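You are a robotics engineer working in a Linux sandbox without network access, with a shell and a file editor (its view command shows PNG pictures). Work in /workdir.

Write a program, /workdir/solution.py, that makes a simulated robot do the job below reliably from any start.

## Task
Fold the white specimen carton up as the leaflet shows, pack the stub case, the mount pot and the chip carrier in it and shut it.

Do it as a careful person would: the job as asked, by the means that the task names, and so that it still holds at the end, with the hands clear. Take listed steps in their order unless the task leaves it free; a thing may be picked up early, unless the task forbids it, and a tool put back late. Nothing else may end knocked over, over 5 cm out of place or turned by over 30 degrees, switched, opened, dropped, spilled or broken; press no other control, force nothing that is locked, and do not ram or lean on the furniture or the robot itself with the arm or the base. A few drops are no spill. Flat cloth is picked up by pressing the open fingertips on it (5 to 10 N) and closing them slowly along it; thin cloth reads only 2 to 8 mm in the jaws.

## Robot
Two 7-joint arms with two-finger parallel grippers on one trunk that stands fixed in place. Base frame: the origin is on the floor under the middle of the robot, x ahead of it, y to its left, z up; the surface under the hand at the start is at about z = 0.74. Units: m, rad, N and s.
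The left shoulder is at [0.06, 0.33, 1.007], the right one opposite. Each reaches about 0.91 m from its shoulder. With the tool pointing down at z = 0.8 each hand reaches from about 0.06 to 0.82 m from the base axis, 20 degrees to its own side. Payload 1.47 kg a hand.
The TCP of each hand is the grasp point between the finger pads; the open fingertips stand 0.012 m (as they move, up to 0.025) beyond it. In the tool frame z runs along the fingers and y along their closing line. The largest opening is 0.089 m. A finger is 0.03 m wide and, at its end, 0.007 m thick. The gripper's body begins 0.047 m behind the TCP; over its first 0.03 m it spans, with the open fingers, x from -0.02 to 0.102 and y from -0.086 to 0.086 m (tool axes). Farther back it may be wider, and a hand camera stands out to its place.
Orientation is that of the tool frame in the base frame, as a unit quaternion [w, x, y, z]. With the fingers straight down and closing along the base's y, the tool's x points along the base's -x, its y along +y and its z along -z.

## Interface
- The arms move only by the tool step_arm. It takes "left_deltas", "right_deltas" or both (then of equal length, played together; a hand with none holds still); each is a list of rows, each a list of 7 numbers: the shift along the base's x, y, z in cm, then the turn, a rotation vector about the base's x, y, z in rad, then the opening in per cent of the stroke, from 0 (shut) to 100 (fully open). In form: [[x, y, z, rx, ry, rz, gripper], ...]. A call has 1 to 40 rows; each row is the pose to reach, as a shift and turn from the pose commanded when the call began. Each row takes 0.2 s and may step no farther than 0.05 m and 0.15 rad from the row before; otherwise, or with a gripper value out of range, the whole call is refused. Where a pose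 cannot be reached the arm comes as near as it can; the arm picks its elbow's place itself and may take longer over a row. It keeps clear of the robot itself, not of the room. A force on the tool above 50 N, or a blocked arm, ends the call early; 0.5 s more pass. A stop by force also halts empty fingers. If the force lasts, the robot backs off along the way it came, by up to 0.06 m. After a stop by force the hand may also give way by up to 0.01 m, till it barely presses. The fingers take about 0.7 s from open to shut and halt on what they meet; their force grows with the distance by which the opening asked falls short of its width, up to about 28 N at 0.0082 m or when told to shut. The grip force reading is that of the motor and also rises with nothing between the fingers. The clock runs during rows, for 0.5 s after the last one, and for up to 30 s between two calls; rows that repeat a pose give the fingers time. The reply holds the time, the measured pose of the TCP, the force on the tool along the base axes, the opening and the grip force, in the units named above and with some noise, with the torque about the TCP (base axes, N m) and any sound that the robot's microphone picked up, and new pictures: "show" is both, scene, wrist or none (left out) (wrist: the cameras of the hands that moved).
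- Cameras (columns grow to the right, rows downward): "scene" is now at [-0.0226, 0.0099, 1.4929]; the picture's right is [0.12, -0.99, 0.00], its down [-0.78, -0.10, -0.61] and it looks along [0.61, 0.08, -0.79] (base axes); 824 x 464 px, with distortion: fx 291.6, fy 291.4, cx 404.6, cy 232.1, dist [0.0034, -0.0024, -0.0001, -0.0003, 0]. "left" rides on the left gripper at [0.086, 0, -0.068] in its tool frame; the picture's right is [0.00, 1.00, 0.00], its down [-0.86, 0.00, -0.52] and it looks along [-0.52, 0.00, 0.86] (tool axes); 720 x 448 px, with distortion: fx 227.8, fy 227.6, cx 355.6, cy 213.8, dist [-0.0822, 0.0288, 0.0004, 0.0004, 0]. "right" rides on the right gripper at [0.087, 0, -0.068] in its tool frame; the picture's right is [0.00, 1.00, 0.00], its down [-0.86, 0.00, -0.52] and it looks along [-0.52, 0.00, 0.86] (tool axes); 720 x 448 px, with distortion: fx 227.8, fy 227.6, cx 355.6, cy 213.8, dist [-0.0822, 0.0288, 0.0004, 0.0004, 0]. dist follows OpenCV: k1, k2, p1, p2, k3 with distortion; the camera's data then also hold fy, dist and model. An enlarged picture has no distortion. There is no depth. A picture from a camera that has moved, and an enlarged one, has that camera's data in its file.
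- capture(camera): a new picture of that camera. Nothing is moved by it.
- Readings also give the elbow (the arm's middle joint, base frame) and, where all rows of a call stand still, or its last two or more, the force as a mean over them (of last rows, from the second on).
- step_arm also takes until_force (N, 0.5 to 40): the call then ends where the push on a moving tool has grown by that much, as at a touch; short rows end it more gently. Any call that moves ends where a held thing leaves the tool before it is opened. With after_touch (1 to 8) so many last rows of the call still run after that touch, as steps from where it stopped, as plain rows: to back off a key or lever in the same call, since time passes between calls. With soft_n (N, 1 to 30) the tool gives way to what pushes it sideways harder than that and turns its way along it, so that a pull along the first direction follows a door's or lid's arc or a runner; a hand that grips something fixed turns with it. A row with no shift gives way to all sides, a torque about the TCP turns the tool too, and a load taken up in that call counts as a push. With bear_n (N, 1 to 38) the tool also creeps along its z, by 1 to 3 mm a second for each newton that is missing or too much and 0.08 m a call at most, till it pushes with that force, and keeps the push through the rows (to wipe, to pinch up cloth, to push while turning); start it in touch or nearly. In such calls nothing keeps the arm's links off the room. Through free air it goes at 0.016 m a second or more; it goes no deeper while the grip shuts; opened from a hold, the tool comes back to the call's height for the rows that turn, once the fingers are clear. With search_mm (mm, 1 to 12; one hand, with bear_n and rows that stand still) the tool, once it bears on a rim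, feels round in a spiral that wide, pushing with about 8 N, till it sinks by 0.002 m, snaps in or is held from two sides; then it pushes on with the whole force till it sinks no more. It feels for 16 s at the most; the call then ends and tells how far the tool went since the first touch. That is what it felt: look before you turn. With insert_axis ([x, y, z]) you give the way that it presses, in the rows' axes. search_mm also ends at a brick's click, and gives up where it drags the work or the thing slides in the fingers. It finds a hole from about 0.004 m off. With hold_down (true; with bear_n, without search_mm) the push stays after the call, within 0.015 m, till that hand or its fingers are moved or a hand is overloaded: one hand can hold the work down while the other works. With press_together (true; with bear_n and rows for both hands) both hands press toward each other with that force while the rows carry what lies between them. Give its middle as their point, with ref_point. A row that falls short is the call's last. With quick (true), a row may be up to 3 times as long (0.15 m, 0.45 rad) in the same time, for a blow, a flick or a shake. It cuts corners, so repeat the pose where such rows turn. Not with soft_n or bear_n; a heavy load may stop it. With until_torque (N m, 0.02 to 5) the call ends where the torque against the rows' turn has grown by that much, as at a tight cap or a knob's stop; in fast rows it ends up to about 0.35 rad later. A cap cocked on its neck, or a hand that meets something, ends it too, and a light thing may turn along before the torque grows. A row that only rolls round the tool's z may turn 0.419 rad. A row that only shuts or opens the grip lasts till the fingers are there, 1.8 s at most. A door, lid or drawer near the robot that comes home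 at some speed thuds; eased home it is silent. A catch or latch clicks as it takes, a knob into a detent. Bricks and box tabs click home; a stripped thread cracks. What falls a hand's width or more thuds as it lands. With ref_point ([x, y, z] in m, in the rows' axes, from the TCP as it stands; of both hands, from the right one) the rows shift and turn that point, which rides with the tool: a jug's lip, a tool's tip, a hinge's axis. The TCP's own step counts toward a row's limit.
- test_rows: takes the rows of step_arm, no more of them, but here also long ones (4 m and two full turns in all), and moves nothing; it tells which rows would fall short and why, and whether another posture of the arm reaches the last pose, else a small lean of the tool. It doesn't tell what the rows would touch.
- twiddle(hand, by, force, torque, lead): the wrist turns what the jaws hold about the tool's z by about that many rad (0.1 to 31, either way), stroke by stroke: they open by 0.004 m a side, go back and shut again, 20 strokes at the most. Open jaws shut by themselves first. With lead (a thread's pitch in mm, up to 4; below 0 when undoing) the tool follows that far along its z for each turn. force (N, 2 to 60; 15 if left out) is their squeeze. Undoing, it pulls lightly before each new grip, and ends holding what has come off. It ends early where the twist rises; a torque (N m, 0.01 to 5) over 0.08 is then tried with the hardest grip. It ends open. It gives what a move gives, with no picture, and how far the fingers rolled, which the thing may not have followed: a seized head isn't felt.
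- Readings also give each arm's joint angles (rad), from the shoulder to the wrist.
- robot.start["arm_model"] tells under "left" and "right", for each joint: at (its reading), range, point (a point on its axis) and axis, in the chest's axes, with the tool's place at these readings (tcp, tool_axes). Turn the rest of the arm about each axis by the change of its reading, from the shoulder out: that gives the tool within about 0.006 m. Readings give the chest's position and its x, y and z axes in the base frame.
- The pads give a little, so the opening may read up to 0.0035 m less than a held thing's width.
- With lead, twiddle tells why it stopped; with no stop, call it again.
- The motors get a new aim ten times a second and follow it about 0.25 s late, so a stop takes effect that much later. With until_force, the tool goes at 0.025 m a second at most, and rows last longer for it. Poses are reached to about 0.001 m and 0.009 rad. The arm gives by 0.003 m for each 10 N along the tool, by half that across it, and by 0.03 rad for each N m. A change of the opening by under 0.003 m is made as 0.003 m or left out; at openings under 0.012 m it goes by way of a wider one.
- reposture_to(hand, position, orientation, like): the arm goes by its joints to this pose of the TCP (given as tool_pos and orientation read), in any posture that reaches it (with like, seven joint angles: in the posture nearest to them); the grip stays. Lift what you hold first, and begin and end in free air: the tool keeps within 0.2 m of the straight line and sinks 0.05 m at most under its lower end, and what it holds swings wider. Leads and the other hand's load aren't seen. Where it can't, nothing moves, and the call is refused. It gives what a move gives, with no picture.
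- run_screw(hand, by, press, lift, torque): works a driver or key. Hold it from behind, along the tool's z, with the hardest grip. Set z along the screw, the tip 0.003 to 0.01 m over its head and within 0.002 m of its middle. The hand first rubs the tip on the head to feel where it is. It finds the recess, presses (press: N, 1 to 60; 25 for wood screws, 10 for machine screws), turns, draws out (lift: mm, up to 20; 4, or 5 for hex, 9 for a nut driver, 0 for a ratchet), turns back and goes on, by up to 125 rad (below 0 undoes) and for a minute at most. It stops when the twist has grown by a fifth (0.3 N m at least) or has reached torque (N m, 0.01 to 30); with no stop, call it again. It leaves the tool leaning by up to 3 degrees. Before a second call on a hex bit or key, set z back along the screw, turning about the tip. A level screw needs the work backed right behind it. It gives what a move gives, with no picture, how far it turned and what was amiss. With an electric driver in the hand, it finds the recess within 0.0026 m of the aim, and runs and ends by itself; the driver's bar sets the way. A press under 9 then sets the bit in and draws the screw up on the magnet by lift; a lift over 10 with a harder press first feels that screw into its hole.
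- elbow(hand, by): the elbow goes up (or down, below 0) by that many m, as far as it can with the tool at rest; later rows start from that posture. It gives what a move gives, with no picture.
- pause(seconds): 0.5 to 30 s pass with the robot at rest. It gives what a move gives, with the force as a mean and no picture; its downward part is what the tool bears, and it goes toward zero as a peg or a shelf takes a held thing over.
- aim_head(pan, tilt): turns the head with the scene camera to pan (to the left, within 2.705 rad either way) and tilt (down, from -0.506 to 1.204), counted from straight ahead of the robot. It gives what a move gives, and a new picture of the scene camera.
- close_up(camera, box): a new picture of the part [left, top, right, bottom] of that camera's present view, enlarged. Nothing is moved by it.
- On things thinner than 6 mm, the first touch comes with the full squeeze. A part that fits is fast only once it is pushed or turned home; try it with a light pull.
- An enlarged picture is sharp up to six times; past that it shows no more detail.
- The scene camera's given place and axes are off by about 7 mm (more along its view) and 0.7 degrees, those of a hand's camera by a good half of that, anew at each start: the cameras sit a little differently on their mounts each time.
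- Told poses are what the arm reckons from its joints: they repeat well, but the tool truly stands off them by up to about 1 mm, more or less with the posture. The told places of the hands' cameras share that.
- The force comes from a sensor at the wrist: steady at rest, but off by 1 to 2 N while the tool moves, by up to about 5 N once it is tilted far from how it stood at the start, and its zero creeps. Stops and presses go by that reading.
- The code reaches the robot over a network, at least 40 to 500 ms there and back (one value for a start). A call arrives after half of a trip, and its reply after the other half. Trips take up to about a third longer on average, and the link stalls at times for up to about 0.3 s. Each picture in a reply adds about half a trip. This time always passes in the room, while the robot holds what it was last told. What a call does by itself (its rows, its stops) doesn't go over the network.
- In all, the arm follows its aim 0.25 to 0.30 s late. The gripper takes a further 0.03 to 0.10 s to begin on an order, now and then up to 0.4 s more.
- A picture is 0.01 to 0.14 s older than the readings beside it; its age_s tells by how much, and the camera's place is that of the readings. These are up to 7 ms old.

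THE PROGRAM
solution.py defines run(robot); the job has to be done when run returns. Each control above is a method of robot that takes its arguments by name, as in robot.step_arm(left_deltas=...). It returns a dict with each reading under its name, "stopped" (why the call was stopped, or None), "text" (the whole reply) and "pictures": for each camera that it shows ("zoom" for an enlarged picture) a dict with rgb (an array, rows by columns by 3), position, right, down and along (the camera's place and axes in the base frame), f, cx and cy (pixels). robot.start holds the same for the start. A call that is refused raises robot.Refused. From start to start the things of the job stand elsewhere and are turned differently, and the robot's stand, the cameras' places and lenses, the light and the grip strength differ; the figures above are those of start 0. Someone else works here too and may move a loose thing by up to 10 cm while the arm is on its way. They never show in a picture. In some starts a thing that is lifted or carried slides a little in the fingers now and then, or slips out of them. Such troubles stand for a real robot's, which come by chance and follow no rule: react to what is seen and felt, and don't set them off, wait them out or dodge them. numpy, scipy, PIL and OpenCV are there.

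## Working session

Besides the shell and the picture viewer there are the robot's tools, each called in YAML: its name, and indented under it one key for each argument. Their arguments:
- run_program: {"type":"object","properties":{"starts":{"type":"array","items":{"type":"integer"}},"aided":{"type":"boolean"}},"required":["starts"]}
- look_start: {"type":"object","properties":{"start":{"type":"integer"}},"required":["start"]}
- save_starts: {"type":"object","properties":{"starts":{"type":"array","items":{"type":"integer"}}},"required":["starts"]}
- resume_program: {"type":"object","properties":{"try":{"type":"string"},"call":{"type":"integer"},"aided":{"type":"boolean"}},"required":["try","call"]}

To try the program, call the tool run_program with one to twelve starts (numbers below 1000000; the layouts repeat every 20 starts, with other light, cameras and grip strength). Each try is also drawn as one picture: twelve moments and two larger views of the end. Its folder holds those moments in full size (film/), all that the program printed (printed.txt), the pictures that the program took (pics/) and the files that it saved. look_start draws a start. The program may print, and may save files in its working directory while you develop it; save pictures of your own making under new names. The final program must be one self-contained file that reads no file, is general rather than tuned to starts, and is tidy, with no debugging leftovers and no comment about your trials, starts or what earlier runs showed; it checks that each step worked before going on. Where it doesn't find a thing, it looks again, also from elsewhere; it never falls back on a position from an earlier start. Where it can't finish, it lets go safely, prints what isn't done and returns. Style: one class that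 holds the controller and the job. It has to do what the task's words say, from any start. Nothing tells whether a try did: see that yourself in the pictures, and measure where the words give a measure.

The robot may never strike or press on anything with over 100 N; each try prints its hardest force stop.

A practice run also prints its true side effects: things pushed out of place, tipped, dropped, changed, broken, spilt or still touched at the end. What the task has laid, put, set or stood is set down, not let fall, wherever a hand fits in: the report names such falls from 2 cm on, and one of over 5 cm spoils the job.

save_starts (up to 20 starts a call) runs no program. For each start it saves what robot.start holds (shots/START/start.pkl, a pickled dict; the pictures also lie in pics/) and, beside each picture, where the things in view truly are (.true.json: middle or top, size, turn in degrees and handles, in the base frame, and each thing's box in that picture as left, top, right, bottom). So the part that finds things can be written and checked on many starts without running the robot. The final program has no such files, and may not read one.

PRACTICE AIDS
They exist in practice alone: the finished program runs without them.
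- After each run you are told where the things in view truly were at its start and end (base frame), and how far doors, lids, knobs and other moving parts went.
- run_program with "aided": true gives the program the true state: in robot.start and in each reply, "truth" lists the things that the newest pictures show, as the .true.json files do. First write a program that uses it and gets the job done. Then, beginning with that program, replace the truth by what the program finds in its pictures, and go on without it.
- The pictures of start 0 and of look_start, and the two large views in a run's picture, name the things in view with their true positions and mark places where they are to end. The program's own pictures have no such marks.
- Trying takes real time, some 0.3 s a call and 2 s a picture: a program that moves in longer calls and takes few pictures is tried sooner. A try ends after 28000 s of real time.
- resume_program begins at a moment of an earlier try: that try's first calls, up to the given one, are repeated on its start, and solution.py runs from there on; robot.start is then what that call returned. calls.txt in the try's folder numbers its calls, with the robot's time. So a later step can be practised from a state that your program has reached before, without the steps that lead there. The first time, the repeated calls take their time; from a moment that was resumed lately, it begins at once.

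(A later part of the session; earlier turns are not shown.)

```bash
cd /workdir; cat src/e_pack.py src/f_job.py; cat src/mk.sh src/dev0.py src/y0.py src/y2.py
```

```text
    # ------------------------------------------------------------------ packing

    def seek(self, name):
        """Look for an item all over the table, enlarged and then from above the carton."""
        self.survey()
        for hand, y in ((LEFT, 180), (RIGHT, -80)):
            if name not in self.places:
                self.travel(hand, (40, y), tool(NEAR, (-10, 0)), z=200)
                self.spot(self.look(hand), name)
                self.park(hand)
        if name not in self.places:
            raise Failed(f'the {name} is not seen')

    @staticmethod
    def for_carton(hand, rotation):
        """The rotation in which a hand sets an item down square, having taken it in `rotation`."""
        return tool(EASY[hand], -np.degrees(np.arcsin(rotation[2, 0])) * np.array(EASY[hand]))

    def choose_grasp(self, name, hands=(LEFT, RIGHT)):
        """The hand and rotation (in the carton's frame) that take an item best, and the room they leave."""
        place = self.places[name]
        half_length, half_width, _, radius, slot = ITEMS[name]
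        tip = point(self.to_carton(point(place)), GRIP)
        fingers = np.array([(x, sign * y, 0) for x in (-15, 0, 15) for y in (half_width + 5, half_width + 17)
                            for sign in (1, -1)])
        options = []
        for spin in range(0, 360, 15 if radius == half_width else 90 if half_length == half_width else 180):
            camera = turn(UP, place[2] - self.yaw + spin)[:2, 0]
            for lean, tilt in product(range(-24, 25, 4), (0, -3, 3, -6, 6)):
                rotation = tool(camera, lean * camera + tilt * camera[::-1] * [-1, 1])
                low, high = tip + fingers @ rotation.T, tip + HULL @ rotation.T
                gaps = np.r_[self.clearance(self.to_world(low), name), np.abs(np.abs(low[:, :2]).max(1) - 79) - 4,
                             self.on_map(self.room, self.to_world(high)),
                             np.maximum(np.abs(high[:, 0]) - 85, high[:, 2] - 52)]
                for hand in hands:
                    away = np.linalg.norm(place[:2] - 1000 * (self.chest + self.arms[hand]['point'][0])[:2])
                    if camera @ EASY[hand] > -0.3:
                        options.append((np.maximum(0, 8 - gaps).max() * 10 + abs(lean) + 4 * abs(tilt) + away / 15
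                                        - 5 * camera @ EASY[hand], hand, rotation, gaps.min()))
        for _, hand, rotation, room in sorted(options, key=lambda option: option[0]):
            ends = (tip, rotation), (point(slot, GRIP), self.for_carton(hand, rotation))
            if all(self.reaches(hand, self.pose(*end, 2 * half_width)) for end in ends):
                return hand, rotation, room
        raise Failed(f'the {name} is out of reach')

    def pick(self, name, hand):
        """Come over an item, following it if it has been moved, and lift it. Returns the hand's rotation."""
        width = 2 * ITEMS[name][1]

        def over(z, opening=width + 11, share=1.0):
            """Over the item, or only that share of the way from the carton to it."""
            return self.pose(point(share * self.to_carton(point(self.places[name])), z), rotation, opening)

        z, share = 110, 1
        for _ in range(7):
            rotation = self.choose_grasp(name, [hand])[1]
            self.move(hand, [self.shifted(hand, UP * max(0, z - self.tip(hand)[2])), over(z, share=share)], step=25)
            before = self.places[name]
            seen = self.spot(self.look(hand), name, before)
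            still = seen and np.linalg.norm((self.places[name] - before)[:2]) < 8
            self.note('seen %s' % np.round(self.places[name] - before)[:2])
            if still and z < 100:
                break
            if not seen and share < 1:
                raise Failed(f'the {name} is not where it was')
            z, share = (55, 1) if still else (110, 1) if seen else (130, 0.7)
        else:
            raise Failed(f'the {name} does not stay in one place')
        rotation = self.choose_grasp(name, [hand])[1]
        self.move(hand, [over(55), over(30)], step=10)
        if self.move(hand, [over(GRIP)], until_force=8):
            raise Failed(f'the fingers do not get round the {name}')
        self.move(hand, [over(GRIP, width)] + [(*over(GRIP, width)[:2], width - 9)] * 3)
        self.note('gripped')
        if not self.grips(name, hand):
            self.move(hand, [over(GRIP)] * 3)
            raise Failed(f'the {name} is not in the fingers')
        self.move(hand, [self.shifted(hand, UP * 72)], step=12)
        return rotation

    def grips(self, name, hand):
        return abs(self.opening(hand) - 2 * ITEMS[name][1] + 1) < 5

    def set_down(self, name, hand):
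        """Lower the item in the hand till it stands, and leave it there."""
        self.move(hand, [self.shifted(hand, UP * (GRIP - 4 - self.tip(hand)[2]))], until_force=5)
        self.note('down')
        self.held = None
        self.move(hand, [self.shifted(hand, opening=2 * ITEMS[name][1] + 8)] * 3)
        self.move(hand, [self.shifted(hand, UP * rise) for rise in (25, 100 - self.tip(hand)[2])], step=12)

    def is_packed(self, name):
        """Whether an item stands in its place, clear of where the lid's wings and flap will go."""
        rim = self.to_carton(self.footprint(name, self.places[name]))[:, :2]
        return np.abs(rim - [0, 2]).max() < 69 and np.linalg.norm(rim.mean(0) - ITEMS[name][4]) < 12

    def transfer(self, name):
        """Take an item from where it stands to its place in the carton."""
        slot, hand = ITEMS[name][4], self.choose_grasp(name)[0]
        self.park(OTHER[hand])
        self.travel(hand, slot, tool(EASY[hand]), 2 * ITEMS[name][1] + 11)
        self.locate()
        rotation = self.for_carton(hand, self.pick(name, hand))
        self.held = name, hand, self.aim[hand]
        del self.places[name]

        def carry(z):
            self.move(hand, [(*self.pose(point(slot, z), rotation, self.opening(hand))[:2], self.aim[hand][2])], step=20)
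            if not self.grips(name, hand):
                raise Failed(f'the {name} has slipped out')

        carry(GRIP + 72)
        self.note('carried')
        self.locate()
        carry(GRIP + 35)
        self.set_down(name, hand)
        if not (self.spot(self.look(hand), name, self.to_world(point(slot))) and self.is_packed(name)):
            raise Failed(f'the {name} is not in its place')
        self.note('packed')

    def pack(self, name):
        """Pack an item, after its neighbour if that leaves the fingers no room."""
        if name not in self.places:
            self.seek(name)
        if not self.is_packed(name):
            gaps = {other: np.linalg.norm((place - self.places[name])[:2]) for other, place in self.places.items()
                    if other != name and not self.is_packed(other)}
            if gaps and self.choose_grasp(name)[2] < 1:
                self.transfer(min(gaps, key=gaps.get))
            self.transfer(name)

    # ------------------------------------------------------------------ getting ready

    def find_carton(self):
        """Search the whole table with the arms aside, from other angles too if need be."""
        self.park()
        for pan in (0.0, 0.3, -0.3):
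            self.call('aim_head', pan=pan, tilt=0.95)
            view = self.look('scene')
            self.search(view)
            if self.fit([view], (6, 3, 2)) > 0.62:
                return view
        raise Failed('the carton is not seen')

    def calibrate(self):
        """Feel the table's height, then learn from the flat blank how the cameras really sit."""
        self.travel(RIGHT, (0, 0), tool(BACK))
        self.move(RIGHT, [self.pose([0, 0, 35], tool(BACK))])
        if not self.move(RIGHT, [self.pose([0, 0, -35], tool(BACK))], until_force=3):
            raise Failed('the table is not felt')
        if abs(self.tip(RIGHT)[2] - CARD + 1) > 3:
            self.origin[2] += self.tip(RIGHT)[2] - CARD + 1
        self.note('table')
        views = []
        for camera in (BACK, FAR, FRONT):
            self.travel(RIGHT, (0, -100), tool(camera), z=120)
            self.travel(LEFT, (0, 230), tool(camera), z=120)
            views += [self.look(LEFT), self.look(RIGHT)]
        self.park()
        views.append(self.look('scene'))
        if self.fit(views, (24, 12, 6, 3, 2), (LEFT, RIGHT, 'scene')) < 0.85:
            self.mounts = {camera: np.zeros(6) for camera in self.mounts}
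            raise Failed('the pictures of the blank do not agree')

    def survey(self):
        """With the arms aside, find the items and map the table."""
        self.park()
        view = self.look('scene')
        region = np.array([(self.origin[0] + x, y, self.origin[2]) for x in (-80, 340) for y in (-300, 340)])
        enlarged = self.look('scene', region)
        for name in ITEMS:
            self.spot(enlarged, name)
        self.map_table(view)

    def drawbacks(self, poses):
        """For poses (x, y, turn) of the carton: how badly it would lie for folding, and what it sweeps on the way."""
        def carried(points, poses):
            s, c = sincos(poses[:, 2:])
            return np.stack([poses[:, :1] + c * points[:, 0] - s * points[:, 1],
                             poses[:, 1:2] + s * points[:, 0] + c * points[:, 1]], -1)

        now = np.r_[self.origin[:2], self.yaw]
        rim = np.vstack([points[0, ::8, :2] for points in RIMS.values()])
        overhang = np.maximum(0, 10 - self.on_map(self.support, carried(BEARING, poses))).max(1)
        edges = self.on_map(self.support, carried(LIFTED, poses))
        snagging = (np.clip(np.minimum(edges + 10, 24 - edges), 0, 6) + 0.4 * (edges < 0)).max(1)
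        crowding = np.maximum(0, 14 - self.clearance(carried(np.vstack([WORK_ROOM, rim]), poses))).max(1)
        sweeping = np.max([np.maximum(0, 2 - self.clearance(carried(rim, now + u * (poses - now)))).max(1)
                           for u in (0.15, 0.3, 0.45, 0.6, 0.8)], axis=0)
        stretch = (np.abs((poses - [440, -95, 0]) / [85, 55, 8]) ** 3).sum(1)
        return overhang / 3 + snagging + (crowding / 5) ** 2 + stretch + sweeping / 3

    def drag(self, goal):
        """Slide the carton over the table with a finger of each hand pressed on it."""
        rotation = tool(FAR)
        left = max(range(150, 241, 15),
                   key=lambda y: y + 9 * min(15, self.on_map(self.support, self.to_world([[0, y, 0]]))[0]))
        spots = {LEFT: (0, left), RIGHT: (0, -160 if self.angles['front'] < 10 else -20)}
        for hand, spot in spots.items():
            self.travel(hand, spot, rotation)
        self.locate()
        for hand, spot in spots.items():
            self.move(hand, [self.pose(point(spot, 12), rotation)])
            self.move(hand, [self.pose(point(spot, -5), rotation)], until_force=2)
        push = dict(bear_n=18, insert_axis=[0, 0, -1])
        self.move_both({hand: self.stay(hand, 5) for hand in spots}, **push)
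        tips, ways = {hand: self.tip(hand) for hand in spots}, {hand: [] for hand in spots}
        way = goal - np.r_[self.origin[:2], self.yaw]
        beyond = 1 + 4 / max(4, np.linalg.norm(way * [1, 1, 3.5]))  # the fingers give, so the carton lags
        for *self.origin[:2], self.yaw in goal + np.outer(np.r_[np.linspace(0, beyond, 25)[1:], beyond] - 1, way):
            for hand in spots:
                ways[hand].append(self.pose(tips[hand], rotation))
        self.move_both(ways, **push)
        self.move_both({hand: [self.shifted(hand, rise * UP) for rise in (15, 110)] for hand in spots}, step=12)
        self.note('dragged')
        self.locate((40, 24, 12, 6, 3, 2))

    def lay_out(self):
        """Bring the carton to where it lies well on the table with room round it, in reach of both hands."""
        poses = np.mgrid[330:561:5, -170:-15:8, -9:10:3].reshape(3, -1).T.astype(float)
        for _ in range(3):
            costs = self.drawbacks(np.vstack([poses, np.r_[self.origin[:2], self.yaw]]))
            self.note('costs %.1f %.1f %s' % (costs[-1], costs.min(), poses[costs[:-1].argmin()]))
            if costs[-1] < costs.min() + 1.5:
                break
            self.drag(poses[costs.argmin()])

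    def get_ready(self):
        self.find_carton()
        self.calibrate()
        self.survey()
        self.lay_out()

    # ------------------------------------------------------------------ the job

    def let_go(self):
        """Put back what is held and take the hands away, last the one that holds the carton down."""
        with suppress(Failed, self.robot.Refused):
            if self.held and self.grips(*self.held[:2]):
                name, hand, lifted = self.held
                self.move(hand, [self.shifted(hand, UP * (lifted[0] - self.aim[hand][0])), lifted], step=20)
                self.set_down(name, hand)
            self.held = None
            for hand in sorted((LEFT, RIGHT), key=self.pressing.__contains__):
                if hand in self.pressing:
                    self.release(hand)
                elif self.opening(hand) > self.aim[hand][2] + 2:
                    self.move(hand, [self.shifted(hand, opening=min(STROKE, self.opening(hand) + 20))] * 3)
                self.park(hand)

    def attempt(self, title, step, *arguments):
        """Do a step. After a mishap, let go, find the carton anew and try again."""
        for count in range(4):
            try:
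                if count and self.room is not None:
                    self.places.clear()
                    self.find_carton()
                    self.survey()
                    if step not in (self.pack, self.shut_lid):
                        self.lay_out()
                step(*arguments)
                return True
            except (Failed, self.robot.Refused) as trouble:
                print(f'{title}: {trouble}')
                self.note('FAILED %s' % trouble)
                self.let_go()
        return False

    def run(self):
        steps = [('find the blank and lay it out', self.get_ready),
                 *((f'fold the {name}', self.fold_flap, name) for name in ('far side', 'near side')),
                 *((f'fold the {end} ears', self.fold_ears, end) for end in ('front', 'back')),
                 ('roll the front wall over and lock its tabs', self.fold_front),
                 *((f"fold the lid's {name}", self.fold_flap, name) for name in ('far wing', 'near wing', 'flap')),
                 *((f'pack the {name}', self.pack, name) for name in ITEMS),
                 ('shut the lid', self.shut_lid)]
        while steps and self.attempt(*steps[0]):
            del steps[0]
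        self.let_go()
        print('Not done: ' + '; '.join(step[0] for step in steps) if steps else 'The carton is packed and shut.')


def run(robot):
    CartonJob(robot).run()
#!/bin/bash
cd /workdir/src; python3 - "$@" <<'P'
import sys,os
h=open('a_head.py').read(); i=h.index('def turn(')
s=h[:i]+open('a_model.py').read()+h[i:]
for f in('b_ctrl.py','c_see.py','d_fold.py','e_pack.py','f_job.py'):
    if os.path.exists(f): s+=open(f).read()
for f in sys.argv[1:]: s+=open(f).read()
open('../solution.py','w').write(s)
P
python3 -m py_compile ../solution.py

import pickle, time
NAMES={'left side':'near side','right side':'far side','left front ear':'near front ear','right front ear':'far front ear','left back ear':'near back ear','right back ear':'far back ear','front wall':'front','wall top':'top','inner wall':'inner','back wall':'back','lid':'lid','lid flap':'flap','left lid wing':'near wing','right lid wing':'far wing'}
SH={'near side':'ns','far side':'fs','near front ear':'nfe','far front ear':'ffe','near back ear':'nbe','far back ear':'fbe','front':'fw','top':'wt','inner':'iw','back':'bw','lid':'lid','flap':'lf','near wing':'nw','far wing':'fwg'}
class Dev(CartonJob):
    def __init__(s,robot):
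        s.T={}; s.fresh=set(); s.ncall=0; s.logf=open('log.txt','w'); s.tracef=open('trace.txt','w'); s.nrec=0; s.t0=time.time(); s.shots=[]
        s.eat(robot.start); CartonJob.__init__(s,robot)
    def eat(s,r):
        if r.get('truth'):
            s.fresh=set()
            for t in r['truth']:
                n=t['name'].replace('white specimen carton ',''); n=NAMES.get(n,n); s.T[n]=t; s.fresh.add(n)
    def call(s,control,**a):
        s.ncall+=1; r=CartonJob.call(s,control,**a); s.eat(r)
        if r.get('stopped') and 'changed by as much' not in r['stopped']: s.log('  !stop',r['stopped'][:110])
        for l in r['text'].split('\n'):
            if 'heard' in l or 'out of reach' in l or 'other arm' in l: s.log('  !',l[:160])
        if control=='step_arm':
            o=' '.join('%s%s F%s w%.1f'%(h[0].upper(),np.round(s.tip(h),1).tolist(),np.round(s.force(h),1).tolist(),s.opening(h)) for h in(LEFT,RIGHT) if h+'_deltas' in a or h in s.pressing)
            print(('c%d t%.1f '%(s.ncall,r['time'])+o+' '+' '.join('%s=%s'%(k[:5],v) for k,v in a.items() if k in('bear_n','until_force'))).replace(', ',','),file=s.tracef,flush=True)
        return r
    def log(s,*a): print(*a,file=s.logf,flush=True); print('   ',*a,file=s.tracef,flush=True)
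    def true_pose(s):
        if 'white specimen carton' not in s.T: return None
        c=s.T['white specimen carton']; yaw=np.radians(c['yaw'])
        K={'front':(0,-81.7),'back':(0,81.7),'near side':(-81.5,0),'far side':(81.5,0)}
        if abs(s.T.get('back',{}).get('now',9))<0.5 and abs(s.T.get('lid',{}).get('now',9))<0.5: K['lid']=(0,130); K['flap']=(0,283)
        A=[(0,0)];Q=[c['centre'][:2]]
        for n,k in K.items():
            if n in s.fresh: A.append(k);Q.append(s.T[n]['pivot'][:2])
        A=np.array(A,float);Q=1000*np.array(Q)
        if len(A)>2:
            a=A-A.mean(0);q=Q-Q.mean(0); y2=np.arctan2((a[:,0]*q[:,1]-a[:,1]*q[:,0]).sum(),(a*q).sum())
            yaw=np.clip(y2,yaw-0.0087,yaw+0.0087)
        yaw=np.degrees(yaw); return np.r_[Q.mean(0)-turn(UP,yaw)[:2,:2]@A.mean(0),yaw]
    def true_angles(s): return {n:s.T[n]['now'] for n in SH if n in s.T}
    def note(s,tag):
        p=s.true_pose(); o='%-11s c%d t%.0f'%(tag,s.ncall,s.reply['time'])
        for h in(LEFT,RIGHT): o+=' %s%s F%s w%.0f'%(h[0].upper(),np.round(s.tip(h)).astype(int).tolist(),np.round(s.force(h)).astype(int).tolist(),s.opening(h))
        if p is not None:
            o+=' | %.0f,%.0f,%.1f t%s '%(*s.to_carton([p[0],p[1],740])[:2],p[2]-s.yaw,s.T['white specimen carton'].get('tilt'))
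            o+=' '.join('%s%s%.0f'%(SH[n],'=' if n in s.fresh else '~',v) for n,v in s.true_angles().items() if abs(v)>1)
        s.log(o.replace(', ',','))
    def record(s,pics,tag=''):
        s.nrec+=1
        P={k:{a:(b if a!='rgb' else cv2.imencode('.png',b)[1]) for a,b in v.items()} for k,v in pics.items()}
        pickle.dump(dict(pics=P,pose=s.true_pose(),angles=s.true_angles(),fresh=set(s.fresh),truth=dict(s.T),tag=tag,est=(s.origin.copy(),s.yaw,dict(s.angles)),before=getattr(s,"before",None),places=dict(s.places),mounts=dict(s.mounts),reply={k:v for k,v in s.reply.items() if k not in('pictures','truth')},ncall=s.ncall),open('rec%03d.pkl'%s.nrec,'wb'))
class Y(Dev):
    """vision-driven; the truth is only logged"""
    def look(s,camera,at=None):
        v=CartonJob.look(s,camera,at); s.shots.append((camera if at is None else 'zoom',s.raw)); return v
    def call(s,control,**a):
        r=Dev.call(s,control,**a)
        if control in('capture','close_up'): s.raw=list(r['pictures'].values())[0]
        return r
    def flush(s,tag):
        P={}
        for c,p in s.shots:
            while c in P: c+="'"
            P[c]=p
        s.record(P,tag); s.shots=[]
    def fit(s,views,*a,**k):
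        est=(s.origin.copy(),s.yaw,dict(s.angles),set(s.loose)); q=CartonJob.fit(s,views,*a,**k); p=s.true_pose(); s.before=est; s.flush('fit')
        if p is not None:
            e=np.r_[s.to_carton([p[0],p[1],740])[:2],p[2]-s.yaw]; A=s.true_angles()
            bad=' '.join('%s%+.0f'%(SH[n],s.angles[n]-A[n]) for n in A if n in s.fresh and abs(s.angles[n]-A[n])>6)
            s.log('  fit r%d q%.2f %s %s'%(s.nrec,q,np.round(e,1).tolist(),bad))
        else: s.log('  fit r%d q%.2f'%(s.nrec,q))
        return q
    def spot(s,view,name,near=None):
        ok=CartonJob.spot(s,view,name,near); T=s.T.get(name)
        if s.shots: s.flush('spot')
        if ok and T: m=180 if name[0]=='s' else 90; f=s.places[name]; s.log('  spot r%d'%s.nrec,name[:4],np.round(np.r_[f[:2]-1000*np.array(T['centre'][:2]),0 if name[0]=='m' else (f[2]-T['yaw']+m/2)%m-m/2],1).tolist(),'tilt',T.get('tilt'))
        else: s.log('  spot r%d'%s.nrec,name[:4],ok,[round(d[1],1) for d in s.debug[::4]])
        return ok
    def fold_angle(s,views,name):
        s.before=(s.origin.copy(),s.yaw,dict(s.angles),set(s.loose)); a=CartonJob.fold_angle(s,views,name); s.flush('angle '+name); t=s.true_angles().get(name)
        s.log('  angle r%d %s %.0f true %s%s'%(s.nrec,name,a,t,'' if name in s.fresh else ' stale'))
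        return a
    def attempt(s,title,*a):
        s.log('#',title,'c%d'%s.ncall); pickle.dump({k:getattr(s,k) for k in STATE},open('state%03d.pkl'%s.ncall,'wb'))
        return CartonJob.attempt(s,title,*a)
STATE=('aim','origin','yaw','angles','loose','mounts','places','support','room','clicks')
MAXFAIL=5
def guarded(s,f):
    try: f()
    except SystemError: pass
    except Exception:
        import traceback; s.note('EXC'); s.log(traceback.format_exc()[-500:])
    s.note('end'); s.log('real %.0f'%(time.time()-s.t0))
def run(robot):
    s=Y(robot); guarded(s,s.run)

class Z(Y):
    skips=3
    def hold(s,hand,xy,rotation,forces,*a,**k):
        if k.get('z')==54 and s.skips: s.skips-=1; raise Failed('skip')
        Y.hold(s,hand,xy,rotation,forces,*a,**k)
def run(robot):
    s=Z(robot); restore(s)
    def f():
        s.attempt('front',s.fold_front); s.locate()
    guarded(s,f)
```

```bash
cd /workdir; src/mk.sh dev0.py y0.py; cp -r src dev/src_057; cat dev/sum.sh; df -h /workdir | tail -1
```

```text
#!/bin/bash
# sum.sh RUN : one-line-per-step digest
for f in /workdir/runs/$1*/log.txt; do echo "== $f"; grep -v -E "^ (deep|eased)|held thing" $f | sed -E 's/ t[0-9]+ L\[.*\| / /; s/ (ns|fs|nfe|ffe|nbe|fbe|fw|wt|iw|bw|lid|lf|nw|fwg)[=~]-?[0-9]+//g; s/, /,/g; s/^ +//; s/  +/ /g; s/ t0 ?$//; s/ +$//' | tr '\n' '|' | sed 's/|#/\n#/g'; echo; done
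/dev/vda        252G  4.1G   78G   6% /
```

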